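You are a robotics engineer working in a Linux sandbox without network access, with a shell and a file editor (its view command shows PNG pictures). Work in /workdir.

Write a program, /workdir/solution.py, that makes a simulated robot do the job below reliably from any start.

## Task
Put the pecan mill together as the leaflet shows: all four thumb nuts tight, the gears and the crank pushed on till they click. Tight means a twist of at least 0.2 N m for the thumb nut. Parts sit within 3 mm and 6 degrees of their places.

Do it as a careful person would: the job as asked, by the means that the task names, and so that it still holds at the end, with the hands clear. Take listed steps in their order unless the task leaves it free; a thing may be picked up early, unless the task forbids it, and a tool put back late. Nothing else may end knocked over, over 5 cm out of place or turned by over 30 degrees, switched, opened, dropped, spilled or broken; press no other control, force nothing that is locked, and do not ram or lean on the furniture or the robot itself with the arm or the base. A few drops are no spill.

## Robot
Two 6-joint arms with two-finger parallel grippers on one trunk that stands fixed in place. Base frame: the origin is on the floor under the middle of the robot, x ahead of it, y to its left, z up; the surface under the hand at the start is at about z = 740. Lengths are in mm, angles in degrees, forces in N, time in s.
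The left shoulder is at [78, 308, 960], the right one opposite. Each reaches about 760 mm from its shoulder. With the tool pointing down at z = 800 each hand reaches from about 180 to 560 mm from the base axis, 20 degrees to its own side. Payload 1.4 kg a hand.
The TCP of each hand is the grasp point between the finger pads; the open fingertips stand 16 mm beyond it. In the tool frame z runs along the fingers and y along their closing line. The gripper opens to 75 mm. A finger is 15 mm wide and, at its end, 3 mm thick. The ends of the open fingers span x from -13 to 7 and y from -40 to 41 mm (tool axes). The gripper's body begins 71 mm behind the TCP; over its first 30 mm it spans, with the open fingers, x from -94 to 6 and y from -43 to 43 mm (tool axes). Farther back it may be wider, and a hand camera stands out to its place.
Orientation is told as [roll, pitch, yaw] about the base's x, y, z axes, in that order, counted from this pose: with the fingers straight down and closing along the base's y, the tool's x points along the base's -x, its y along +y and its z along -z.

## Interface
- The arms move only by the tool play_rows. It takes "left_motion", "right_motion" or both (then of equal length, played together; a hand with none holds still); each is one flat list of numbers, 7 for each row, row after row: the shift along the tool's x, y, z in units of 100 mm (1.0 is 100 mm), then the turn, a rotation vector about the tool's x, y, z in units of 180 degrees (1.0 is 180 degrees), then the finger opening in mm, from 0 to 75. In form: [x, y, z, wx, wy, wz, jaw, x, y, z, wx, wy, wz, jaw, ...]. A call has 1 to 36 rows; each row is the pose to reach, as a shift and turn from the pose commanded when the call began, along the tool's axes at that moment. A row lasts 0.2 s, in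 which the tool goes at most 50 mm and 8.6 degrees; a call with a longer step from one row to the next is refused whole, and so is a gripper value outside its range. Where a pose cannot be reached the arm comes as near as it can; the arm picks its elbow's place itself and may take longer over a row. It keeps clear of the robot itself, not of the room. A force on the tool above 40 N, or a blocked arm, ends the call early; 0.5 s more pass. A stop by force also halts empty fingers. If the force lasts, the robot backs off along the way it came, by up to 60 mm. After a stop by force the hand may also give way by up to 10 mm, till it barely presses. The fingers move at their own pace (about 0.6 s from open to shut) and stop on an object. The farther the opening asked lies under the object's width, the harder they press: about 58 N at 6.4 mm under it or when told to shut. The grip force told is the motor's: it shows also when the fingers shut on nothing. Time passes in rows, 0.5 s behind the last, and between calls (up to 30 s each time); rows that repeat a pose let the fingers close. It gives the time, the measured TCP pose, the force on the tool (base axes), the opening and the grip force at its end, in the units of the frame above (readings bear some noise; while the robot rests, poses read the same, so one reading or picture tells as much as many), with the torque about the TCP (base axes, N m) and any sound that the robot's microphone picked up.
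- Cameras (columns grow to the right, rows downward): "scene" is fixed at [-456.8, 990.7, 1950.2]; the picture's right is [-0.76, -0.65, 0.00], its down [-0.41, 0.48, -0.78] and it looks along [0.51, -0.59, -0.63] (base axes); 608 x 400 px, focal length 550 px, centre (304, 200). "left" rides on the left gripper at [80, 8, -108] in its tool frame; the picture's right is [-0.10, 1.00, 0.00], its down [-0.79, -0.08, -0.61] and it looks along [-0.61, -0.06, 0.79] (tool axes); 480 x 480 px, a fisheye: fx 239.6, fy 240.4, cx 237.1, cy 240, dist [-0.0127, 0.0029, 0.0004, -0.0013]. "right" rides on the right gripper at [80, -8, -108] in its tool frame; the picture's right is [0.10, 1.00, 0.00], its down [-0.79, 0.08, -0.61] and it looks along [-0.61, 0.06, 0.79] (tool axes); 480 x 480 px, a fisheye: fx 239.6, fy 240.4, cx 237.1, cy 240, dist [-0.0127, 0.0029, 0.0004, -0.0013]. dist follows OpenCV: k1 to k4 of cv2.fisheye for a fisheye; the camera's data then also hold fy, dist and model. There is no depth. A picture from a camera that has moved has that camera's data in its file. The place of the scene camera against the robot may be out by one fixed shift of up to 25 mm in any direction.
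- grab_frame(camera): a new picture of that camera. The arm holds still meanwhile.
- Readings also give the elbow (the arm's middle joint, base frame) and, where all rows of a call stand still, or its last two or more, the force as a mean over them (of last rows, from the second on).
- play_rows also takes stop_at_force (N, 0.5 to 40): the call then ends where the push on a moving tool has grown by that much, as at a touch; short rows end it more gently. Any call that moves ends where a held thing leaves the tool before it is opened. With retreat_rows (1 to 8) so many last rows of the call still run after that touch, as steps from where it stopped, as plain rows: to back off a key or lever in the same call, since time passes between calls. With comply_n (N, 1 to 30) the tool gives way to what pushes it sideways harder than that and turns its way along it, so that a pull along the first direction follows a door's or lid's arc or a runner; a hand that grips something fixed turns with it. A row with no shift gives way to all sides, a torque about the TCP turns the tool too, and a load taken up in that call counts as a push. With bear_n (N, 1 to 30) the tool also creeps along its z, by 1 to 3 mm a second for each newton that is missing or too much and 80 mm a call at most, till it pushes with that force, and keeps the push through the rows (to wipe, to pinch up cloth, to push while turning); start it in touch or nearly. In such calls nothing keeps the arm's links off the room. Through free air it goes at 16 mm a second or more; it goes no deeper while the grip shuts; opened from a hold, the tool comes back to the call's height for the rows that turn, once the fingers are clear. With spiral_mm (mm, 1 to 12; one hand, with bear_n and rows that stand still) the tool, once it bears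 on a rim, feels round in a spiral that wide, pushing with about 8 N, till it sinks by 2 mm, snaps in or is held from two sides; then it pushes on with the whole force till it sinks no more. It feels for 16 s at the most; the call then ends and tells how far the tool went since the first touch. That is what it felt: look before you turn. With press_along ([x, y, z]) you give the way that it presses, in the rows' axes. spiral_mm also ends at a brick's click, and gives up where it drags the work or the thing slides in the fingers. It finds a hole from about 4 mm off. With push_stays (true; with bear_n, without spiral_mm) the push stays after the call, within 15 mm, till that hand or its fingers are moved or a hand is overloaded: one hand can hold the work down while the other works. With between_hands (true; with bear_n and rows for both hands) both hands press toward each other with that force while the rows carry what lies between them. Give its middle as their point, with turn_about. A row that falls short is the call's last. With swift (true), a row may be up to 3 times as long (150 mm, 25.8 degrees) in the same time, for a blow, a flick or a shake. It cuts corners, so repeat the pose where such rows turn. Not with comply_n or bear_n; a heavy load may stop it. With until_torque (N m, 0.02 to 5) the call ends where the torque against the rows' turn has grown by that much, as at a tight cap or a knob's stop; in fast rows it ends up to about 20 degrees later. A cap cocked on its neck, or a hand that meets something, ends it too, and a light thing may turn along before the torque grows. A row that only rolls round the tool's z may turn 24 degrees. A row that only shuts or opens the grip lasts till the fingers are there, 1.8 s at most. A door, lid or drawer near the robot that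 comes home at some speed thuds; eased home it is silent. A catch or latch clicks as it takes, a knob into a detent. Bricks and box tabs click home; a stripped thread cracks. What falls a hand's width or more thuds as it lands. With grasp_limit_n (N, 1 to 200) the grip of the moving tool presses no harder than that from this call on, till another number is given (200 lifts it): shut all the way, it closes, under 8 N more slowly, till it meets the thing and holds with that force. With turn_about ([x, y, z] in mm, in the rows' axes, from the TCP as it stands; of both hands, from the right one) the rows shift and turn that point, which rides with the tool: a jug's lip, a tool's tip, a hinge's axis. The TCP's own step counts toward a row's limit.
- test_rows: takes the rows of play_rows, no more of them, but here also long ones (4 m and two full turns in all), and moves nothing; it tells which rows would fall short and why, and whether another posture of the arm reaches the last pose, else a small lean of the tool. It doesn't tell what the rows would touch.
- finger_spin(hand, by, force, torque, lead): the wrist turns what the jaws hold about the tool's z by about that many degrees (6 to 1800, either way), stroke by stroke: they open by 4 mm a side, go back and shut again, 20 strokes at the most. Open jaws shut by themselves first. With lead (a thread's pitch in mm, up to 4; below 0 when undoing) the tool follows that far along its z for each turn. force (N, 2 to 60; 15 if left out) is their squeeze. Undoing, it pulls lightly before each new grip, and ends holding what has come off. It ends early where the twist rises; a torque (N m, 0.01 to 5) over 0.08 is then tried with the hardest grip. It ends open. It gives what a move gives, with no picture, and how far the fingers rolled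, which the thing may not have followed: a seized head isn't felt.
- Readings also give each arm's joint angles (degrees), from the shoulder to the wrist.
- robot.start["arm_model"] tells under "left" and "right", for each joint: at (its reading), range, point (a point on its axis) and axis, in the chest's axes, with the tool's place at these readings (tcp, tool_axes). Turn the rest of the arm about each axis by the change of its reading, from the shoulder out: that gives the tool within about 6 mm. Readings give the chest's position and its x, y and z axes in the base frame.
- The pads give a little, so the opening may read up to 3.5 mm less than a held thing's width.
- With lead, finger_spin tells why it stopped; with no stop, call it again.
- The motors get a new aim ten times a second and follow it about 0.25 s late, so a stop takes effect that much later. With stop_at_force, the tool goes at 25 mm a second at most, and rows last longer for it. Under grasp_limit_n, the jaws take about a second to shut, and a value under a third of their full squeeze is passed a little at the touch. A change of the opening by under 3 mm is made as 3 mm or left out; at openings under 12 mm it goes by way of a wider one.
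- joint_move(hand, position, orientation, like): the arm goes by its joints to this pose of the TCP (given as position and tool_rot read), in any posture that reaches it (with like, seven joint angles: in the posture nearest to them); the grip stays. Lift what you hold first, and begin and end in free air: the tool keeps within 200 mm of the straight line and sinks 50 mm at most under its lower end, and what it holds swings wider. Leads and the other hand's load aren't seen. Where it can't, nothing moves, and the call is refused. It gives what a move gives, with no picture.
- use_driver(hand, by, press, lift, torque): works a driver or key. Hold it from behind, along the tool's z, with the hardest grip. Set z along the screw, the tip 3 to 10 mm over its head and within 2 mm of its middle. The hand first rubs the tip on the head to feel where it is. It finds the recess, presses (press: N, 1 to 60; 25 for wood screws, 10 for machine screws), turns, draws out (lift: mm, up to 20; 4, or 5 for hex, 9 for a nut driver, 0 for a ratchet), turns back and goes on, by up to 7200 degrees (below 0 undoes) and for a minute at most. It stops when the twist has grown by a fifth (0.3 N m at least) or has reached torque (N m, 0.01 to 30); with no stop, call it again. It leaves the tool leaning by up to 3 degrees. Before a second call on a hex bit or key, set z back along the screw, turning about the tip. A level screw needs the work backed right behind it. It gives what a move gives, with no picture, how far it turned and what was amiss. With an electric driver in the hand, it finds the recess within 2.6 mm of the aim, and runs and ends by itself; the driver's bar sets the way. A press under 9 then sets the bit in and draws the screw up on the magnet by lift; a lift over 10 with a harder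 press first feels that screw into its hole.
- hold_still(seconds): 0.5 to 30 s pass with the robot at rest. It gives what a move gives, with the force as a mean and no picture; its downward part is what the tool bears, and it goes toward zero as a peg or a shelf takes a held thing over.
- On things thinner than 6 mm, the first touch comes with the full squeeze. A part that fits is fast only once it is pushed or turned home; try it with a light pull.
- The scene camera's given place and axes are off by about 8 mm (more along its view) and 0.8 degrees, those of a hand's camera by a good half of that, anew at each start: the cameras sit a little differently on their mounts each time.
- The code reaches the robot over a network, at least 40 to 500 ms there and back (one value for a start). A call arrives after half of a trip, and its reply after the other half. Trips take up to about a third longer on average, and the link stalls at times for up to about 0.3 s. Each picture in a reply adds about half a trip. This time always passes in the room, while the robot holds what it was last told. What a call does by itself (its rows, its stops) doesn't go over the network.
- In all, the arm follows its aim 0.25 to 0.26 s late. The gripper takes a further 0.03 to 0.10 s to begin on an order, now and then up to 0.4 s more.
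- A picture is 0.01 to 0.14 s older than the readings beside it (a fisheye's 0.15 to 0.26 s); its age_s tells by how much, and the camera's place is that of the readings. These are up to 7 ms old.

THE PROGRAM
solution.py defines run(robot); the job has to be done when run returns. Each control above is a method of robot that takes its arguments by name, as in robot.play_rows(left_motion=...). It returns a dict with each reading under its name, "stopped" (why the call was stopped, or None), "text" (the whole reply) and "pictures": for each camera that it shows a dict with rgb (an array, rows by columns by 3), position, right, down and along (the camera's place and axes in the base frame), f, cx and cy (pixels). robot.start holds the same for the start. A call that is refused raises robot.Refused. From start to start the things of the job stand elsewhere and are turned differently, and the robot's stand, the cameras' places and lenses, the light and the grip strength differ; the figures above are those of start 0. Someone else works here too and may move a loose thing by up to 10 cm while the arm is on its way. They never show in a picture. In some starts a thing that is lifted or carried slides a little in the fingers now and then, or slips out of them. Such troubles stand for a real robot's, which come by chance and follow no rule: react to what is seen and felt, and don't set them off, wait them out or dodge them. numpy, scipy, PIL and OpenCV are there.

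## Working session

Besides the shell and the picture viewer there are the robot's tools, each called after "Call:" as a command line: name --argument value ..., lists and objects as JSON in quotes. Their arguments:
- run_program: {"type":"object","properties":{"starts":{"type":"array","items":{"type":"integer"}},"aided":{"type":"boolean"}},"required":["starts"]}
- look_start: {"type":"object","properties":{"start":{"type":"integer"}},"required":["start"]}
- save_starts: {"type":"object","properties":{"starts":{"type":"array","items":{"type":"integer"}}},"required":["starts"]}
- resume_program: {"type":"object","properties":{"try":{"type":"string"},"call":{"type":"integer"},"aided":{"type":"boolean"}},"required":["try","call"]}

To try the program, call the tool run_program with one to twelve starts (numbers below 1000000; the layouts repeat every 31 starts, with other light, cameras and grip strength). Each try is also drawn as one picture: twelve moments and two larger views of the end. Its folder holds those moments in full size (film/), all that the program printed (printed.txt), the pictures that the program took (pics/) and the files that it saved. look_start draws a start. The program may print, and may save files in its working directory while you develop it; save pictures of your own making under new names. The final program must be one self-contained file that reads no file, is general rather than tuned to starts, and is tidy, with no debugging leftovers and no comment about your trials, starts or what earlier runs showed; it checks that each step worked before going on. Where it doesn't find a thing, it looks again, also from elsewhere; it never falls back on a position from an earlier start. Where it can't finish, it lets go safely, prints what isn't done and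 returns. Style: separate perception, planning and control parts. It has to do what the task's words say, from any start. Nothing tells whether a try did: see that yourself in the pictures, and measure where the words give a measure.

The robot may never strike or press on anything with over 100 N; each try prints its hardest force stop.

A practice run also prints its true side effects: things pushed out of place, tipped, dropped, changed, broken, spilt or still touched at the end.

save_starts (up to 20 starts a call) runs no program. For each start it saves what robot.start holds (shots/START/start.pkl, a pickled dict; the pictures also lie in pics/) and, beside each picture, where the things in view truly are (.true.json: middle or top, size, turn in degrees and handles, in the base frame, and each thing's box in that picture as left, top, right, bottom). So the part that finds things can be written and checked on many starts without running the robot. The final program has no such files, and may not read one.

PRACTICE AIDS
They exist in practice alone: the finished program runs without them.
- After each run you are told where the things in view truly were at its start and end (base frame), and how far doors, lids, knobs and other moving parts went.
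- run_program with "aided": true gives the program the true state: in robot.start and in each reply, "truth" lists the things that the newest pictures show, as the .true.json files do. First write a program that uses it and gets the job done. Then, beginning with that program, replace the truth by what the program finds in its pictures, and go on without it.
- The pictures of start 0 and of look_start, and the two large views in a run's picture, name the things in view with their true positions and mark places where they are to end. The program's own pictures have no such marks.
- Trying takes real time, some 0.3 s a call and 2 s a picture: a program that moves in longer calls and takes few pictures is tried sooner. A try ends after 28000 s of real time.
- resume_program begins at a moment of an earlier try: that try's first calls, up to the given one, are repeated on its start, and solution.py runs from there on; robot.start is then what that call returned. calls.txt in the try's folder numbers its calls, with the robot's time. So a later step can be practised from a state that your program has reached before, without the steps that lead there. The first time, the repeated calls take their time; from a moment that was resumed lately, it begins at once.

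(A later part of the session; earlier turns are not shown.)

```bash
cd /workdir; cat src/45_kit.py src/48_bench.py src/50_planning.py
```

```text
# ---------------------------------------------------------------- planning: how parts are held and where they go

Grip = namedtuple("Grip", "tool width cost")
Rest = namedtuple("Rest", "place period")  # a part's place over a spot of the bench, and the turn that leaves it alike
SPINS = np.array([spin(Z, a) for a in range(0, 360, 15)])
FINGER_PADS = ((-3, 0, 0), (-1, 0, 8))


def carried(poses, balls):
    """The balls at each of the poses."""
    centres = balls[:, :3] @ poses[..., :3, :3].swapaxes(-1, -2) + poses[..., None, :3, 3]
    return np.concatenate([centres, np.broadcast_to(balls[:, 3:], centres.shape[:-1] + (1,))], axis=-1)


def pinches(spot, closing, width, pads=FINGER_PADS, cost=0.0, either_way=False):
    """Grips with the pads on a spot of a part, closing along an axis, the fingers coming from all round it."""
    y = unit(closing)
    x = unit(np.cross(y, Z if abs(y[2]) < 0.9 else X))
    base = pose(spot, np.c_[x, y, np.cross(x, y)])
    return [Grip(base @ spin(Z, flip) @ spin(Y, angle) @ shift(*np.negative(pad)), width, cost + pad[2] / 16)
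            for flip in ((0, 180) if either_way else (0,)) for angle in range(0, 360, 10) for pad in pads]


class Kind:
    """A kind of part: its shape, the turns that leave it alike, the ways that it can lie, and the grips that it allows."""

    def __init__(self, name, pieces, turns, rests, grips, pass_mark, weight, pitch=2.0, lift=0.3, skew_limit=12, margin=0.3):
        self.name, self.shape, self.turns, self.rests = name, Shape(pieces, pitch), np.array(turns), rests
        self.pass_mark, self.weight, self.lift, self.skew_limit = pass_mark, weight, lift, skew_limit
        skin = Shape(pieces, 7.0).outline(1e4 * unit((1, 2, 3)))[0]
        self.balls = np.c_[skin, np.full(len(skin), 1.5)]
        self.grips = [grip for grip in grips if self._clears(grip, margin)]
        lying = carried(rests[0].place @ np.array([g.tool for g in self.grips]), hand_balls(40))
        self.handy = (lying[..., 2] - lying[..., 3]).min(axis=1) > 1.5  # the grips that the bench top leaves room for

    def _clears(self, grip, margin):
        """True if the open fingers come to a grip without touching the part."""
        ways = (carried(grip.tool @ shift(z=-back), hand_balls(grip.width + 6)) for back in (0, 7, 14, 21, 28, 36))
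        return all(np.min(self.shape.depth(balls[:, :3]) - balls[:, 3]) > margin for balls in ways)


@lru_cache(maxsize=None)
def hand_balls(jaw):
    """Balls (x, y, z, radius; tool axes) that fill the fingers, the gripper's body and its camera."""
    balls = []
    sections = np.array(FINGER[::-1])
    for z in (14, 11, 7, 3, -1, -5, -10, -15, -21, -28, -36, -46, -58):
        back, front, thick = [np.interp(z, sections[:, 0], sections[:, k]) for k in (1, 2, 3)]
        for x in np.linspace(back + thick / 2, front - thick / 2, 5):
            balls += [(x, side * (jaw + thick) / 2, z, thick / 2) for side in SIGNS]
    balls += [(x, y, -82, 17) for x in (-82, -56, -30, -5) for y in (-32, -11, 11, 32)]
    balls += [(-44, 0, z, 38) for z in (-110, -135, -166)] + [(x, 0, -110, 13) for x in (5, 20, 35, 50, 65)]
    return np.array(balls + [(80, y, -108, 22) for y in (-8, 8)])


def bearing_kind(paint, height, notched_on_top):
    grips = [g for x, cost in ((0, 0), (-8, 0.3), (8, 0.3), (-32, 2), (32, 2))
             for g in pinches((x, 0, height - 7), Y, 10, ((-3, 0, 8),), cost)]
    grips += [g for x in (-32, 32) for g in pinches((x, 0, height / 2), Z, height, ((0, 0, 12),), 2, True)]
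    rests = [Rest(shift(), 180), Rest(shift(y=height / 2, z=5) @ LEVEL, 360)]
    return Kind(f"{paint} bearing", bearing_pieces(paint, height, notched_on_top), SPINS[::12], rests, grips, 0.76, 0.2,
                lift=3, skew_limit=48)


def roller_kind(name, paint, crank_end):
    ends = [Grip(pose((dx, 0, 24), np.diag([-1, 1, -1])) @ spin(Z, flip), 65, 0) for flip in (0, 180) for dx in (-3, 0, 3)]
    return Kind(name, roller_pieces(paint, crank_end), [spin(Y, a) for a in range(0, 360, 6)],
                [Rest(shift(z=z), 360) for z in (29, 18)], ends + pinches((0, 0, 0), X, 36, ((-3, 0, 2),), 1), 0.63, 3.0, lift=4)


def hopper_kind():
    wall = pinches((0, -35.5, 48), (0, 0.984, 0.179), 3.2, ((-3, 0, 2),), either_way=True)
    grips = wall + [g._replace(tool=spin(Z, 90) @ g.tool) for g in wall]
    return Kind("hopper", hopper_pieces(), SPINS[::12], [Rest(shift(), 180)], grips, 0.7, 3.4, pitch=3)


def box_kind():
    grips = [g for i in SIGNS for g in pinches((i * 33.9, -22, 34), X, 3.2, ((-3, 0, 3),), either_way=True)]
    grips += [g for i in SIGNS for g in pinches((i * 17, -39.4, 35), Y, 3.2, ((-3, 0, 3),), 0.5, either_way=True)]
    return Kind("catch box", box_pieces(), SPINS[:1], [Rest(shift(), 360)], grips, 0.64, 0.8, pitch=3, margin=2.5)


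def pushed_box_kind():
    """The catch box with, for grips, the poses in which open fingers touch its front on both sides of the knob, or shut ones the knob."""
    both = [(g, -41, 47) for a in (-25, 0, 25) for g in pinches((0, 0, 18), turn(Y, a) @ X, 36, ((0, 0, 15),), abs(a) / 80, True)]
    shut = [(g, -58.3, 31) for a in range(0, 180, 30) for g in pinches((0, 0, 19), turn(Y, a) @ X, -4, ((0, 0, 15),), 1.2, True)]
    shut += [(g._replace(tool=spin(X, a) @ g.tool), -58.3, 31) for a in (20, 30)
             for g in pinches((0, 0, 19), Y, -4, ((0, 0, 15),), 1.2, True) if g.tool[2, 2] < -0.7]
    pushes = []
    for grip, front, height in both + shut:
        if grip.tool[1, 2] > 0.3 and grip.tool[2, 2] < 0:
            balls = carried(grip.tool, hand_balls(grip.width + 6))
            reach = (balls[:, 1] + balls[:, 3])[balls[:, 2] < height].max()
            pushes.append(Grip(shift(y=front - 0.5 - reach) @ grip.tool, grip.width, grip.cost - 15 / 16))
    return Kind("catch box", box_pieces(), SPINS[:1], [Rest(shift(), 360)], pushes, 0.64, 0.0, pitch=3)


def head_on(grip):
    """True for a grip on a hub that can push hard along the hub's axis."""
    return grip.tool[2, 2] < -0.86 and np.hypot(*grip.tool[:2, 3]) < 12


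def gear_kind(paint, weight):
    grips = [g for g in pinches((0, 0, 16), Y, 20, ((-1, 0, 9), (0, 0, 11), (0, 0, 13))) if head_on(g)]
    return Kind(f"{paint} gear", gear_pieces(paint), SPINS, [Rest(shift(), 0)], grips, 0.72, weight)


def crank_kind():
    rests = [Rest(shift(y=30, z=10.6) @ spin(Y, 90 * i) @ shift(z=-20), 360) for i in SIGNS] + [Rest(shift(y=30), 360)]
    grips = pinches((0, -59, 32), Y, 20, ((-3, 0, 6), (-3, 0, 9)), 1, either_way=True)
    grips += [g for a in (0, 45, 90, 135) for g in pinches((0, 0, 12), turn(Z, a) @ Y, 21, ((0, 0, 10),), either_way=True)]
    return Kind("crank", crank_pieces(), SPINS[:1], rests, grips, 0.76, 0.8)


def frame_kind():
    webs = [g for i in SIGNS for y in (-20, -10, 0, 10, 20) for z in (112, 124, 137)
            for g in pinches((47 * i, y, z), X, 6, ((-3, 0, 0),), (abs(y) + z - 112) / 40, True)]
    walls = [g for x, y in STUDS for z in (115, 135) for g in pinches((x, y, z), Y, 18, ((-3, 0, 0),), 1.5, True)]
    return Kind("mill frame", frame_pieces(), SPINS[:1], [Rest(shift(), 360)], webs + walls, 0.5, 25.0, pitch=4)


def knobbed_kind(name, pieces, height, width):
    grips = [g for a in (0, 30, 60) for g in pinches((0, 0, height), turn(Z, a) @ Y, width)]
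    return Kind(name, pieces, SPINS[::6], [Rest(shift(), 90)], grips, 0.76, 0.3)


MILL, BOX, HOPPER, CRANK = frame_kind(), box_kind(), hopper_kind(), crank_kind()
WHITE, BLUE = bearing_kind("white", 25, True), bearing_kind("blue", 34.5, False)
BLACK_ROLLER, SILVER_ROLLER = roller_kind("black roller", "black", False), roller_kind("silver roller", "silver", True)
ROLLERS = BLACK_ROLLER, SILVER_ROLLER
BLACK_GEAR, BRASS_GEAR = gear_kind("black", 0.3), gear_kind("brass", 1.0)
GUARD, LID = knobbed_kind("finger guard", guard_pieces(), 37, 13.6), knobbed_kind("hopper lid", lid_pieces(), 31, 24)
NUT = Kind("thumb nut", nut_pieces(), SPINS, [Rest(shift(), 0)], pinches((0, 0, 11), Y, 26, ((0, 0, 7), (0, 0, 10))), 0.97, 0.1)
KIT = {BLUE: 2, BRASS_GEAR: 1, BLACK_GEAR: 1, HOPPER: 1, LID: 1, BLACK_ROLLER: 1, SILVER_ROLLER: 1, CRANK: 1, GUARD: 1, NUT: 4,
       BOX: 1, WHITE: 2}  # those that are easiest to tell come first


class Seat:
    """A part's place in the mill's axes, the way that it comes from (up to where it is free), how far short of its
    place it stops before it is screwed or pressed home, the grips that serve, and by how much it must come from above."""

    def __init__(self, kind, place, lead, short=0.0, serves=lambda grip: True, rise=0.0):
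        self.kind, self.place, self.out, self.lead = kind, place, unit(lead), np.linalg.norm(lead) - short
        self.hover = (self.lead + 12) * self.out + rise * Z  # where the hand takes aim
        self.serves, self.serving = serves, np.array([serves(grip) for grip in kind.grips])
        self.play = {BOX: 8.0, WHITE: 7.0, BLUE: 7.0, HOPPER: 6.0, NUT: 4.5}.get(kind, 3.5)  # nothing can stop it so little short
        self.twist = 9.0 if kind in (BLACK_GEAR, BRASS_GEAR) else 1.5  # degrees, to and fro, where it catches
        self.stops = shift(*short * self.out) @ place @ (SPINS if kind is CRANK else kind.turns)


BOX_START = Seat(BOX, shift(0, -66, 7.5), -52 * Y, rise=16)
BOX_SEAT = Seat(BOX, shift(0, -22.3, 8), -47 * Y)
BOX_PUSH = Seat(pushed_box_kind(), BOX_SEAT.place, -52 * Y)
WHITE_SEATS = [Seat(WHITE, shift(0, y, SILL), 68 * Z) for y in (SLOT_Y, -SLOT_Y)]
ROLLER_SEATS = [Seat(kind, shift(x, 0, AXLE_Z), 45 * Z) for kind, x in zip(ROLLERS, (-AXLE_X, AXLE_X))]
BLUE_SEATS = [Seat(BLUE, shift(0, y, AXLE_Z), 43 * Z) for y in (SLOT_Y, -SLOT_Y)]
HOPPER_SEAT = Seat(HOPPER, shift(z=TOP), 28 * Z)
NUT_SEATS = [Seat(NUT, shift(x, y, TOP + PLATE + 1), 24 * Z, 7) for x, y in STUDS]
PRESS_SEATS = [Seat(BLACK_GEAR, shift(-AXLE_X, -55, AXLE_Z) @ LEVEL, -26 * Y, 3),
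               Seat(BRASS_GEAR, shift(AXLE_X, -55, AXLE_Z) @ LEVEL, -43 * Y, 3),
               Seat(CRANK, shift(AXLE_X, -75, AXLE_Z) @ LEVEL, -24 * Y, 3, head_on)]
GUARD_SEAT = Seat(GUARD, shift(z=157), 61 * Z)
LID_SEAT = Seat(LID, shift(z=202), 20 * Z)
LEAFLET = [BOX_SEAT, *WHITE_SEATS, *ROLLER_SEATS, *BLUE_SEATS, HOPPER_SEAT, *NUT_SEATS, *PRESS_SEATS, GUARD_SEAT, LID_SEAT]
# ---------------------------------------------------------------- planning: what is known of the bench

CELLS = bench_grid(CELL)[:, :, 0, :2]


def cell_of(points):
    index = np.round((points[..., :2] - CELLS[0, 0]) / CELL).astype(int)
    return tuple(np.clip(index[..., k], 0, CELLS.shape[k] - 1) for k in (0, 1))


def footprint(*things):
    """The cells within the convex outline of shapes at their places."""
    rows, columns = cell_of(np.vstack([apply(place, shape.corners) for shape, place in things]))
    return cv2.fillConvexPoly(np.zeros(CELLS.shape[:2], np.uint8), cv2.convexHull(np.int32(np.c_[columns, rows])), 1) > 0


def opened(cells, size):
    return cv2.morphologyEx(np.uint8(cells), cv2.MORPH_OPEN, np.ones((size, size))) > 0


class Clutter:
    """Whatever else stands on the bench, as an obstacle. Wide things are taken to rise away from the robot."""

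    def __init__(self, covered):
        height = np.float32(opened(covered, 9))[::2, ::2]
        for row in range(1, len(height)):
            height[row] *= min(1, row) * np.minimum(height[row - 1] + 4 * CELL, 270)
        levels = np.arange(1, 330, 2 * CELL)
        self.distance = np.float16(2 * CELL * distance_transform_edt(height[..., None] < levels) - CELL)
        self.corners = np.array([[*CELLS[0, 0], TABLE], [*CELLS[-1, -1], TABLE + 270]])

    def depth(self, points):
        rows, columns = cell_of(points)
        levels = np.clip(np.round((points[:, 2] - TABLE) / (2 * CELL)).astype(int), 0, self.distance.shape[2] - 1)
        return self.distance[rows // 2, columns // 2, levels]


class Part:
    def __init__(self, kind, place):
        self.kind, self.place = kind, place
        self.missed = []  # tool poses at which the fingers have failed to take it


class Bench:
    """The mill's place, the places of its seated parts in its axes, the loose parts, and what else takes up room."""

    def __init__(self, mill):
        self.mill, self.seated, self.turned, self.loose, self.cradles, self.fixed = mill, {}, {}, [], [], []
        self.covered, self.top, self.clutter = np.zeros(CELLS.shape[:2], bool), np.zeros(CELLS.shape[:2], bool), []

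    def add(self, kind, place):
        self.loose.append(Part(kind, place))
        if kind in ROLLERS and place[2, 3] > TABLE + 23.5:
            self.cradles.append((CRADLE, flat_pose(*place[:2, 3], heading(place[:3, 1]) - 90, place[2, 3])))

    def lacking(self, *held):
        """How many parts of each kind are not accounted for."""
        known = [thing.kind for thing in [*self.loose, *self.seated, *held]]
        return {kind: count - known.count(kind) for kind, count in KIT.items() if count > known.count(kind)}

    def things(self, *without):
        """Shapes with their places, but for some loose parts or seats."""
        return ([(FRAME, self.mill)] + self.cradles
                + [(seat.kind.shape, self.mill @ place) for seat, place in self.seated.items() if seat not in without]
                + [(part.kind.shape, part.place) for part in self.loose if part not in without])

    def obstacles(self, *without):
        return [(ROBOT, np.eye(4))] + self.things(*without)

    def chart(self, bare):
        """Takes note of the cells that do not look bare. Between and behind the known things there surely is bench."""
        things = self.things()
        self.top |= footprint(*things, *[(shape, shift(150, 100 * i) @ place) for shape, place in things for i in SIGNS])
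        self.covered = opened(~bare, 2)
        self.clutter = [(Clutter(self.covered & ~footprint(*things)), np.eye(4))]

    def room(self, without=(), kept_free=False):
        """For each cell the distance to the nearest thing; the bench is taken to end just beyond its sure part."""
        taken = self.covered | kept_free | (distance_transform_edt(~self.top) > 12 / CELL)
        for thing in self.things(*without):
            taken |= footprint(thing)
        return CELL * distance_transform_edt(~taken)
# ---------------------------------------------------------------- planning: clearances, grips and routes

ROBOT = Shape([Piece(p.corners) for p in [box((-90, 171), (-455, 455), (810, 910)), box((-80, 85), (-90, 90), (890, 1700))]
               + [barrel(80, (890, 1040), arm_base(side)[:2]) for side in SIGNS]])  # with the distance that it keeps from itself


class Balls:
    """Balls as an obstacle."""

    def __init__(self, balls):
        self.balls = balls
        self.corners = np.vstack([balls[:, :3] - balls[:, 3:], balls[:, :3] + balls[:, 3:]])

    def depth(self, points):
        return (cdist(points, self.balls[:, :3]) - self.balls[:, 3]).min(axis=1)


def arm_balls(side, joints):
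    """Balls along the forearm and the wrist."""
    shares = np.array([[0, 1, 0, 0], [0, 0.75, 0.25, 0], [0, 0.5, 0.5, 0], [0, 0.25, 0.75, 0], [0, 0, 1, 0], [0, 0, 0.5, 0.5]])
    centres = shares @ chain(side, joints)[0]
    return np.concatenate([centres, np.full(centres.shape[:-1] + (1,), 52.0)], axis=-1)


def clearance(balls, obstacles, enough=30.0, floor=TABLE):
    """For each set of balls its least distance from the bench top and the obstacles (shapes with their places)."""
    least = np.minimum(enough, (balls[..., 2] - balls[..., 3]).min(axis=-1) - floor)
    low, high = (balls[..., :3] - balls[..., 3:]).min(axis=1) - enough, (balls[..., :3] + balls[..., 3:]).max(axis=1) + enough
    for shape, place in obstacles:
        corners = apply(place, shape.corners)
        sets = np.flatnonzero((least > -3) & np.all((low < corners.max(0)) & (high > corners.min(0)), axis=1))
        if len(sets):
            local, radii = apply(inv(place), balls[sets, :, :3]), balls[sets, :, 3]
            room = np.maximum(shape.corners.min(0) - local, local - shape.corners.max(0)).max(axis=-1) - radii
            near = room < least[sets, None]
            room[near] = np.maximum(room[near], shape.depth(local[near]) - radii[near])
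            least[sets] = np.minimum(least[sets], room.min(axis=-1))
    return least


def strain(arm, ways, jaw, obstacles, least=1.0):
    """How awkward each way (a row of tool poses) is for an arm: infinite where it cannot be gone."""
    joints = arm.joints(ways)
    room = leeway(joints).min(axis=-1) - np.where(np.ptp(joints, axis=-2).max(axis=-1) > 70, 99, 0)
    free = np.where(room > 1.5 + least, 30.0, -99.0)
    for k in range(ways.shape[1]):
        left = np.flatnonzero(free > least)
        for some in np.array_split(left, len(left) // 200 + 1) if len(left) else ():
            balls = np.concatenate([carried(ways[some, k], hand_balls(jaw)), arm_balls(arm.side, joints[some, k])], axis=1)
            free[some] = np.minimum(free[some], clearance(balls, obstacles))
    return np.where(free > least, 8 / np.maximum(room, 1) + 4 / np.maximum(free - least + 1.5, 1), np.inf)


def shifted(tools, steps):
    """Each tool pose moved by each of the steps (base axes)."""
    return np.array([shift(*step) for step in steps]) @ tools[:, None]


def backed(tools, distances):
    """Each tool pose drawn back along its fingers by each of the distances."""
    return tools[:, None] @ np.array([shift(z=-d) for d in distances])


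def route(arm, start, goal, balls, obstacles, chance):
    """Joint waypoints from start to goal that keep a hand's balls clear, or None; and the distance that they keep."""
    def room(joints):
        tools = arm.tool(joints)
        return clearance(np.concatenate([carried(tools, balls), arm_balls(arm.side, joints)], axis=1), obstacles)

    def passable(way, wanted):
        steps = np.vstack([np.linspace(a, b, int(abs(b - a).max() / 2) + 2) for a, b in zip(way, way[1:])])
        needs = np.min([end + 1.5 * abs(steps - joints).max(axis=1) - 2 for end, joints in zip(ends, (start, goal))], axis=0)
        return np.all(room(steps) >= np.minimum(needs, wanted))

    def exits(end, wanted):
        tool = arm.tool(end)
        steps = [70 * Z, 150 * Z, 220 * Z, -70 * tool[:3, 2], 150 * Z - 70 * unit((tool[:3, 3] - arm_base(arm.side)) * (1, 1, 0))]
        legs = [[end - lift * np.eye(6)[1]] for lift in (8, 18, 32)]
        legs += [arm.joints(shifted(tool[None], [step / 2, step])[0]) for step in steps]
        return [[end]] + [[end, *leg] for leg in legs
                          if leeway(np.array(leg)).min() > min(2, leeway(end)) and passable([end, *leg], wanted)]

    def detour(leg):
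        joints = leg[-1] + chance.normal((0, -10, 0, 0, 0, 0), 14)
        return leg + [np.clip(joints, LIMITS[:, 0] + 3, LIMITS[:, 1] - 3)] * int(leeway(joints) > -10)

    ends = room(np.array([start, goal]))
    for wanted in (25, 12, 4):
        if passable([start, goal], wanted):
            return [goal], wanted
        outs, ins = exits(start, wanted), exits(goal, wanted)
        pairs = [(out, in_) for out in outs for in_ in ins]
        pairs += [[detour(leg) for leg in pairs[k]] for k in chance.integers(len(pairs), size=80)]
        ways = [out + in_[::-1] for out, in_ in pairs]
        for way in sorted(ways, key=lambda way: np.linalg.norm(np.diff(way, axis=0), axis=1).sum()):
            if passable(way, wanted):
                return way[1:], wanted
    return None, 0


SURVEY = np.array([[-28, 11, 99, 71, 90, -28], [-21, 40, 57, 71, 89, 59], [14, 38, 60, 67, 91, -76],
                   [42, 32, 68, 68, 91, -28], [26, 39, 58, 68, 89, 66], [21, 7, 103, 70, 90, 21]], float)
PARK = np.array([-45, 0, 105, 70, 90, -15], float)
OVERHEAD = 955.0


def lookouts(arm, target, distances, lowest=OVERHEAD):
    """Joint positions at which a hand's camera sees a spot clear of the fingers."""
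    sight = np.array([-0.31, 0, 0.95])
    tools = np.array([pose(target, turn(Z, yaw) @ turn(Y, 180 + pitch) @ turn(X, roll)) @ shift(*-far * sight - arm.mount[:3, 3])
                      for yaw in range(0, 360, 20) for pitch in (-50, -35, -20, -5, 10) for roll in (-30, -15, 0, 15, 30)
                      for far in distances])
    joints = arm.joints(tools)
    balls = np.concatenate([carried(tools, hand_balls(75)), arm_balls(arm.side, joints)], axis=1)
    return joints[(leeway(joints) > 6) & ((balls[..., 2] - balls[..., 3]).min(axis=1) > lowest - 18)]


def spread_out(choices, taken, count):
    """So many of the choices, each as unlike the taken ones as can be."""
    taken = list(taken)
    for _ in range(count if len(choices) else 0):
        taken.append(choices[np.linalg.norm(choices[:, None] - np.array(taken), axis=2).min(axis=1).argmax()])
        yield taken[-1]
```

```bash
cd /workdir; cat src/52_transfer.py src/54_millplan.py
```

```text
# ---------------------------------------------------------------- planning: taking parts to their seats

Pick = namedtuple("Pick", "cost arm grip part place jaw")  # place: the part's, turned as the grip wants it
Put = namedtuple("Put", "cost hold place taker")  # taker: the other hand's pick, or None if the part is laid down
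NO_PUT = Put(np.inf, None, None, None)
PICK_SLACK, SEAT_SLACK = 14, 5  # by how much the fingers open beyond a part's width


def grip_strains(arm, grips, places, ways, slack, obstacles, wanted=True, least=1.0):
    """For each grip on a part and each place of the part, the strain of the way that goes with them."""
    strains = np.full((len(grips), len(places)), np.inf)
    tools, widths, _ = map(np.array, zip(*grips))
    for width in set(widths):
        some = np.flatnonzero((widths == width) & wanted)
        poses = (places @ tools[some, None]).reshape(-1, 4, 4)
        found = np.full(len(poses), np.inf)
        reached = np.flatnonzero(leeway(arm.joints(poses)) > 0) if len(some) else []
        if len(reached):
            found[reached] = strain(arm, ways(poses[reached]), min(OPEN, width + slack), obstacles, least)
        strains[some] = found.reshape(len(some), len(places))
    return strains


def bench_strains(arm, grips, places, obstacles, wanted=True, least=1.0, slack=PICK_SLACK):
    def ways(tools):
        return np.concatenate([backed(tools, (0, 15, 35, 55)), shifted(tools, [40 * Z])], axis=1)

    return grip_strains(arm, grips, places, ways, slack, obstacles, wanted, least)


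def seat_strains(arm, grips, seat, mill, obstacles, wanted=True, least=1.0):
    steps = np.vstack([np.outer((0, 0.15, 0.3, 0.65), seat.lead * seat.out), seat.hover]) @ mill[:3, :3].T

    def ways(tools):
        return np.concatenate([shifted(tools, steps), backed(tools, (20, 50))], axis=1)

    return grip_strains(arm, grips, mill @ seat.stops, ways, SEAT_SLACK, obstacles, wanted, least)


def grip_costs(kind):
    return np.array([grip.cost for grip in kind.grips])


def seat_costs(arms, seat, mill, obstacles):
    """For each arm and each grip, what it takes to bring a part into its seat."""
    return np.array([seat_strains(arm, seat.kind.grips, seat, mill, obstacles, seat.serving).min(axis=1)
                     for arm in arms]) + grip_costs(seat.kind)


def picks(arms, part, obstacles, onward=None):
    """The ways to pick a part up, the best first, given what each arm's grips cost from there on."""
    kind, found = part.kind, []
    places = part.place @ kind.turns
    tools = places @ np.array([grip.tool for grip in kind.grips])[:, None]
    shunned = sum(4 * (np.add(*gap(tool, tools)) < 22) for tool in part.missed)
    for arm, costs in zip(arms, [grip_costs(kind)] * len(arms) if onward is None else onward):
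        strains = bench_strains(arm, kind.grips, places, obstacles, np.isfinite(costs)) + costs[:, None] + shunned
        found += [Pick(row.min(), arm, grip, part, places[row.argmin()], min(OPEN, grip.width + PICK_SLACK))
                  for grip, row in zip(kind.grips, strains) if row.min() < np.inf]
    return sorted(found, key=lambda pick: pick.cost)


def skewed_picks(arms, part, obstacles):
    """Picks for a part that no hand can meet squarely: the fingers come askew and turn it as they shut."""
    kind, found = part.kind, []
    around = obstacles + [(kind.shape, part.place)]
    for angle in range(12, kind.skew_limit + 1, 12):
        skews = np.array([shift(z=8) @ spin(axis, angle) @ shift(z=-8) for axis in circle(1, 0, 12)[:-1, [0, 2, 1]]])
        for grip in kind.grips:
            places = (part.place @ kind.turns[:, None] @ grip.tool @ skews @ inv(grip.tool)).reshape(-1, 4, 4)
            for arm in arms:
                row = bench_strains(arm, [grip], places, around, slack=PICK_SLACK + 0.6 * angle)[0] + grip.cost + angle / 8
                if row.min() < np.inf:
                    found.append(Pick(row.min(), arm, grip, part, places[row.argmin()], min(OPEN, grip.width + PICK_SLACK + 0.6 * angle)))
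        if len(found) > 3:
            break
    return sorted(found, key=lambda pick: pick.cost)


def any_picks(arms, part, obstacles):
    return some_of(picks(arms, part, obstacles) or skewed_picks(arms, part, obstacles))


def some_of(holds, count=24):
    """The best holds and an even choice of the others."""
    return holds[:count // 3] + holds[count // 3::len(holds) // (count - count // 3) + 1]


def resting_places(kind, room, near):
    """Free places for a part to lie in, spot by spot, from a point outward."""
    rests = [rest for rest in kind.rests if apply(rest.place, kind.shape.corners)[:, 2].min() < 10]
    turned = np.array([spin(Z, yaw) @ rest.place for rest in rests for yaw in np.arange(0, max(rest.period, 1), 20)])
    outlines = carried(turned, kind.balls[::3])[..., :2]
    spots, rooms = CELLS[::3, ::3].reshape(-1, 2), room[::3, ::3].ravel()
    order = np.argsort(np.linalg.norm(spots - near, axis=1) - 2 * np.minimum(rooms, kind.shape.radius + 35))
    spots = spots[order[rooms[order] > 20]]
    while len(spots):
        spot, free = spots[0], room[cell_of(outlines + spots[0])].min(axis=1) > 16
        spots = spots[np.linalg.norm(spots - spot, axis=1) > 45 * free.any()]
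        if free.any():
            yield shift(*spot, TABLE) @ turned[free]


def plan_rest(arms, kind, holds, onward, room, near, obstacles, detour=np.inf, least=1.0):
    """The best of some holds and a place to lay the part down in, from where it can be taken on.

    If it cannot, that costs a detour.
    """
    best = NO_PUT
    for count, places in enumerate(resting_places(kind, room, near)):
        alike = (places[:, None] @ kind.turns).reshape(-1, 4, 4)
        there = np.full((len(holds), len(alike)), np.inf)
        for arm in arms:
            own = [k for k, hold in enumerate(holds) if hold.arm is arm]
            if own:
                there[own] = bench_strains(arm, [holds[k].grip for k in own], alike, obstacles, least=least)
        there += np.array([hold.cost for hold in holds])[:, None]
        reached = np.isfinite(there).any(axis=0).reshape(len(places), -1).any(axis=1).repeat(len(kind.turns))
        if reached.any():
            on = np.min([(bench_strains(arm, kind.grips, alike[reached], obstacles, np.isfinite(costs)) + costs[:, None]).min(axis=0)
                         for arm, costs in zip(arms, onward)], axis=0).reshape(-1, len(kind.turns)).min(axis=1)
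            costs = there[:, reached] + np.minimum(on, detour).repeat(len(kind.turns))
            k, place = np.unravel_index(costs.argmin(), costs.shape)
            if costs[k, place] < best.cost:
                best = Put(costs[k, place], holds[k], alike[reached][place], None)
        if best.cost < 4 + count or count > 24:
            break
    return best


def offering_poses(arm):
    """Poses of a hand that holds a part out to the other one, above the mill."""
    tools = np.array([pose((x, y * arm.side, 1070), turn(Z, -yaw * arm.side) @ turn(Y, pitch) @ turn(Z, roll))
                      for x in (360, 440) for y in (-40, 40) for yaw in (0, 30, 60, 90)
                      for pitch in (70, 95, 120, 145) for roll in range(0, 360, 20)])
    return tools[leeway(arm.joints(tools)) > 8]


def plan_meeting(arms, kind, hold, onward, obstacles):
    """A place in the air where the other hand can take a held part with a grip that takes it on."""
    giver, taker = arms if hold.arm is arms[0] else arms[::-1]
    costs = onward[arms.index(taker)]
    ways = [(costs[k], kind.grips[k], turn_) for k in some_of([k for k in np.argsort(costs) if costs[k] < np.inf])
            for turn_ in kind.turns[::len(kind.turns) // 12 or 1]]
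    giving = np.vstack(carried(backed(hold.grip.tool[None], (0, 25, 50))[0], hand_balls(min(OPEN, hold.grip.width + 8))))
    offers, options = offering_poses(giver), []
    for cost, grip, turn_ in ways:
        jaw = min(OPEN, grip.width + PICK_SLACK)
        room = clearance(carried(backed((turn_ @ grip.tool)[None], (0, 25, 55))[0], hand_balls(jaw)), [(Balls(giving), np.eye(4))],
                         floor=-np.inf).min()
        if room > 5:
            places = offers @ inv(hold.grip.tool) @ turn_
            free = leeway(taker.joints(backed(places @ grip.tool, (0, 55)))).min(axis=1)
            options += [(cost + 12 / room + 20 / free[k], offers[k], grip, places[k], jaw) for k in np.argsort(-free)[:4] if free[k] > 6]
    for cost, offer, grip, place, jaw in sorted(options, key=lambda option: option[0])[:40]:
        body = Balls(np.vstack([carried(offer, hand_balls(OPEN))[-30:], arm_balls(giver.side, giver.joints(offer))]))
        strains = (strain(giver, backed(offer[None], (0, 50)), OPEN, obstacles, 10)
                   + strain(taker, backed((place @ grip.tool)[None], (0, 25, 55)), jaw, obstacles + [(body, np.eye(4))], 10))
        if strains[0] < np.inf:
            place_ = offer @ inv(hold.grip.tool)
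            return Put(hold.cost + cost + strains[0], hold, place_, Pick(cost, taker, grip, Part(kind, place_), place, jaw))
    return NO_PUT


def plan_relay(arms, kind, hold, onward, obstacles):
    """A first hand-over after which a second one gives the part back with a grip that takes it on."""
    other = arms[hold.arm is arms[0]]
    between = np.full(np.shape(onward), np.inf)
    for k in some_of(list(np.argsort(grip_costs(kind))), 9):
        between[arms.index(other), k] = plan_meeting(arms, kind, Pick(0, other, kind.grips[k], hold.part, None, 0), onward, obstacles).cost
    return plan_meeting(arms, kind, hold, between, obstacles)


def plan_regrasp(arms, bench, holds, onward, obstacles, least=1.0):
    """How to come from one of some holds to a grip that takes a part on: by way of the bench, or from hand to hand."""
    part = holds[0].part
    kind, near = part.kind, (part.place[:2, 3] + (380, 0)) / 2
    lane = kind is not BOX and BOX_SEAT not in bench.seated and footprint((LANE, bench.mill))
    room, best = bench.room([part], lane), NO_PUT
    if kind not in ROLLERS:
        best = plan_rest(arms, kind, holds, onward, room, near, obstacles, least=least)
    for plan, count, enough in ((plan_meeting, 9, 9), (plan_relay, 3, 99)):
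        for hold in some_of(holds, count):
            if best.cost > enough:
                best = min(best, plan(arms, kind, hold, onward, obstacles), key=lambda put: put.cost)
    return best if best.hold else plan_rest(arms, kind, holds, onward, room, near, obstacles, 50, least)


def plan_fetch(arms, bench, seat):
    """The pick that starts a part on its way to a seat, straight if that can be; None if there is none."""
    parts = [part for part in bench.loose if part.kind is seat.kind]
    onward = seat_costs(arms, seat, bench.mill, bench.obstacles(*parts))
    for clutter in (bench.clutter, []) if onward.min() < np.inf else ():
        straight = [pick for part in parts for pick in picks(arms, part, bench.obstacles(part) + clutter, onward)[:1]]
        if straight:
            return min(straight, key=lambda pick: pick.cost)
        for part in parts:
            holds = any_picks(arms, part, bench.obstacles(part) + clutter)
            put = plan_regrasp(arms, bench, holds, onward, bench.obstacles(part) + clutter) if holds else NO_PUT
            if put.hold:
                return put.hold
    return None


def find_blocker(arms, bench, seat):
    """A loose part without which the next one could be picked up and seated."""
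    parts = [part for part in bench.loose if part.kind is seat.kind]
    spots = [part.place for part in parts] + [bench.mill @ shift(*seat.out * seat.lead) @ seat.place]
    for other in sorted(bench.loose, key=lambda other: min(gap(other.place, spot)[0] for spot in spots))[:len(parts) + 5]:
        if (seat_costs(arms, seat, bench.mill, bench.obstacles(other, *parts)).min() < np.inf
                and any(any_picks(arms, part, bench.obstacles(other, part)) for part in parts if part is not other)):
            return other
    return None


def best_stop(hold, seat, bench):
    """The place in its seat, in the mill's axes, that a part is brought to the most easily as it is held; or None."""
    if not seat.serves(hold.meant) or gap(hold.meant.tool, hold.grip.tool)[1] > 15 and seat in PRESS_SEATS:
        return None
    strains = seat_strains(hold.arm, [hold.grip], seat, bench.mill, bench.obstacles(), least=-1.0)[0]
    hanging = 1 - seat.stops[:, 2, 1] if seat.kind is CRANK else 0
    return seat.stops[np.argmin(strains + hanging)] if strains.min() < np.inf else None


Sweep = namedtuple("Sweep", "rating arm tools entry")  # the hand comes down from above one of the poses
SWEEP_STEP, SWEEP_JAW, SWEEP_HOVER = 7.5, 34, 30


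def plan_sweep(arms, seat, mill, obstacles):
    """The hand and its poses, in the mill's axes, for the best clockwise stroke on a nut that has come down."""
    best = Sweep(-np.inf, None, None, 0)
    turns = np.array([spin(Z, -angle) for angle in np.arange(0, 450, SWEEP_STEP)])
    for grip in [g for g in pinches((0, 0, 11), Y, 26, ((0, 0, 8.5),)) if g.tool[2, 2] < -0.7]:
        tools = seat.place @ turns @ grip.tool
        for arm in arms:
            strains, entries = [strain(arm, shifted(mill @ tools, np.outer(heights, Z)), SWEEP_JAW, obstacles, least)
                                for heights, least in (((0, 8), 2.0), ((18, SWEEP_HOVER), 0.0))]
            smooth, run = abs(np.diff(arm.joints(mill @ tools), axis=0, prepend=0)).max(axis=1) < 4 * SWEEP_STEP, 0
            for k in range(len(tools)):
                run = (run * smooth[k] + 1) * np.isfinite(strains[k])
                length = min(run, 12)
                first = k + 1 - (run + length) // 2
                chosen = slice(first, first + length)
                if length > 3 and entries[chosen].min() < np.inf:
                    rating = np.log(length - 2) - 0.9 * np.arccos(-grip.tool[2, 2]) - 0.1 * strains[chosen].mean()
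                    if rating > best.rating:
                        best = Sweep(rating, arm, tools[chosen], entries[chosen].argmin())
    return best
# ---------------------------------------------------------------- planning: where the mill should stand

Shove = namedtuple("Shove", "way in_the_way kept_free")
BASE = Shape([box((-100, 100), (-76, 64), (0, FLOOR))])
LANE = Shape([box((-45, 45), (-190, -76), (0, FLOOR))])  # where the catch box is brought in
HARD_SEATS = [*WHITE_SEATS, *ROLLER_SEATS, *PRESS_SEATS, BOX_PUSH, BOX_START, *BLUE_SEATS, *NUT_SEATS]


def first_seat(kind):
    return BOX_START if kind is BOX else next(seat for seat in LEAFLET if seat.kind is kind)


def before(seat, mill):
    """The robot and the mill, as it is when a seat's turn comes."""
    earlier = LEAFLET[:LEAFLET.index(seat)] if seat in LEAFLET else []
    return [(ROBOT, np.eye(4)), (FRAME, mill)] + [(other.kind.shape, mill @ other.place) for other in earlier]


def within_reach(arms, mill, limit):
    return (all(seat_costs(arms, seat, mill, before(seat, mill))[:, seat.kind.handy | (seat.kind is CRANK)].min()
                - grip_costs(seat.kind)[seat.serving].min() < limit for seat in HARD_SEATS)
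            and all(plan_sweep(arms, seat, mill, before(seat, mill)).arm for seat in NUT_SEATS))


def stranded(arms, bench, mill):
    """The loose parts that the mill, standing at a place, will keep the hands from when their turn comes."""
    return [part for part in bench.loose if gap(part.place, mill)[0] < 300
            and not any_picks(arms, part, before(first_seat(part.kind), mill) + bench.cradles)]


def plan_aside(arms, bench, holds, mill, kept_free, least=1.0):
    """Where to lay a part that must not stay where it is, with the mill to stand at a place."""
    part = holds[0].part
    seat = first_seat(part.kind)
    onward, room = seat_costs(arms, seat, mill, before(seat, mill)), bench.room([part], kept_free)
    for clutter in (bench.clutter, []):
        obstacles = bench.obstacles(part) + before(seat, mill)[1:] + clutter
        put = plan_rest(arms, part.kind, holds, onward, room, (part.place[:2, 3] + (380, 0)) / 2, obstacles, 6, least)
        if put.hold:
            return put
    return NO_PUT


def stretch(mills):
    """By how much the mill stands too far from the shoulders, or its front too near the chest, at a rough count."""
    seats = np.array([(mills @ seat.place)[:, :2, 3] for seat in WHITE_SEATS + ROLLER_SEATS])
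    far = np.min([np.linalg.norm(seats - arm_base(side)[:2], axis=-1) for side in SIGNS], axis=0).max(axis=0)
    spans = np.array([[(mills @ seat.place)[:, :2, 3] - arm_base(side)[:2] for seat in NUT_SEATS] for side in SIGNS])
    behind = np.sum(unit(spans) * mills[:, :2, 0], axis=-1) * np.sign(STUDS)[:, :1]
    nuts = (np.linalg.norm(spans, axis=-1) - np.interp(behind, (-0.5, 0, 0.5), (600, 545, 475))).min(axis=0).max(axis=0)
    front = (mills @ shift(y=-300))[:, 0, 3]
    return np.max([far - 525, nuts, 150 - front, 0.3 * (front - 640), 350 - mills[:, 0, 3]], axis=0)


def flat_ways(start, goal):
    """Ways over the bench between two places: shifting and turning at once, or one after the other."""
    step, angle = goal[:3, 3] - start[:3, 3], wrap(yaw_of(goal) - yaw_of(start))
    shares = np.linspace(0, 1, int(np.linalg.norm(step) / 20 + abs(angle) / 10) + 2)
    late, early = np.clip(2 * shares - 1, 0, 1), np.clip(2 * shares, 0, 1)
    for shifts, turns in ((shares, shares), (early, late), (late, early)):
        way = np.tile(start, (len(shares), 1, 1))
        way[:, :3, 3] += shifts[:, None] * step
        way[:, :3, :3] = Rotation.from_rotvec(np.radians(angle * turns)[:, None] * Z).as_matrix() @ start[:3, :3]
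        yield way


def flat_distance(shape, places, points):
    """For each place of an oblong shape, the distance of points on the bench from it."""
    local = (points - places[:, None, :2, 3]) @ places[:, :2, :2]
    return np.maximum(shape.corners[:, :2].min(0) - local, local - shape.corners[:, :2].max(0)).max(axis=-1)


def shoves(bench, goals, covered):
    """For each goal of the mill that nothing fixed bars, the cheapest way there with the parts that lie in it."""
    barred = np.any([footprint(cradle) for cradle in bench.cradles] + [covered], axis=0)
    brink = distance_transform_edt(~bench.top) > 24 / CELL
    rims = [cells & ~cv2.erode(np.uint8(cells), np.ones((3, 3))).astype(bool) for cells in (barred, brink)]
    groups = [CELLS[rim][::2] for rim in rims] + [apply(part.place, part.kind.balls[::8, :3])[:, :2] for part in bench.loose]
    points, owner = np.vstack(groups), np.repeat(np.arange(len(groups)), [len(group) for group in groups])
    near = np.linalg.norm(points - bench.mill[:2, 3], axis=1) < 480
    points, owner = points[near], owner[near]
    needed = np.minimum(12, flat_distance(BASE, bench.mill[None], points)[0] - 2)
    in_lane = ~np.isin(owner, [1] + [2 + k for k, part in enumerate(bench.loose) if part.kind is BOX])
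    for index, goal in enumerate(goals):
        lane = set(owner[in_lane & (flat_distance(LANE, goal[None], points)[0] < np.where(owner, 6, -6))])
        options = []
        for way in flat_ways(bench.mill, goal) if 0 not in lane else ():
            hit = lane | set(owner[flat_distance(BASE, way, points).min(axis=0) < needed])
            if not hit & ({0, 1} | {2 + k for k, part in enumerate(bench.loose) if part in bench.fixed}):
                options.append((index, way, [bench.loose[k - 2] for k in hit]))
        if options:
            yield min(options, key=lambda option: len(option[2]))


def shove_along(way, in_the_way):
    swept = [footprint((BASE, a), (BASE, b)) for a, b in zip(way, way[1:])] + [footprint((LANE, way[-1]))]
    return Shove(way, in_the_way, np.any(swept, axis=0))


def plan_shove(arms, bench, goal=None):
    """A way for the mill to where the hands reach all its seats, to an earlier goal if it can be; it may also stay."""
    if goal is not None:
        far, wide = gap(bench.mill, goal)
        there = far < 14 and wide < 6 and within_reach(arms, bench.mill, 3.5 if far > 6 or wide > 3 else 8)
        for covered in (bench.covered, bench.covered & False):
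            for _, way, in_the_way in shoves(bench, np.array([bench.mill, goal][not there:]), covered):
                return shove_along(way, in_the_way)
    goals = np.array([bench.mill] + [flat_pose(x, y, yaw, TABLE) for x in range(360, 580, 20) for y in range(-200, 220, 25)
                                     for yaw in range(-225, 50, 15)])
    far, wide = gap(bench.mill, goals)
    costs = (far + wide > 0) + far / 150 + wide / 60 + np.maximum(stretch(goals) + 20, 0) / 20
    order = np.argsort(np.where(stretch(goals) < 0, costs, np.inf))[:1100]
    for covered, limit in ((bench.covered, 2.4), (bench.covered, 5), (bench.covered & False, 5)):
        options = sorted(shoves(bench, goals[order], covered), key=lambda option: costs[order[option[0]]] + 0.8 * len(option[2]))
        for _, way, in_the_way in options[:20]:
            if within_reach(arms, way[-1], limit) and (limit > 3 or not any(p.kind in ROLLERS for p in stranded(arms, bench, way[-1]))):
                return shove_along(way, in_the_way)
    return None


def plan_drag(arms, way, obstacles):
    """The arm and the grip that take the mill the farthest along a way, and how many of its places that covers."""
    best = np.inf, None, None, 0
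    tools = np.array([grip.tool for grip in MILL.grips])
    tipping = max(abs(unit((inv(a) @ b)[:3, 3])[1]) for a, b in zip(way, way[1:])) * (tools[:, 2, 3] - 112) / 8
    for arm in arms:
        costs = strain(arm, backed(way[0] @ tools, (0, 20, 50)), 30, obstacles + [(FRAME, way[0])]) + grip_costs(MILL)
        for count in range(2, len(way) + 1):
            step = np.concatenate([(way[count - 2] @ tools)[:, None], backed(way[count - 1] @ tools, (0, 45))], axis=1)
            costs = np.maximum(costs, strain(arm, step, 30, obstacles, 4.0) + grip_costs(MILL))
            rating = (costs + tipping).min() - 10 * count / len(way)
            if rating < best[0]:
                best = rating, arm, MILL.grips[(costs + tipping).argmin()], count
    return best[1:]
```

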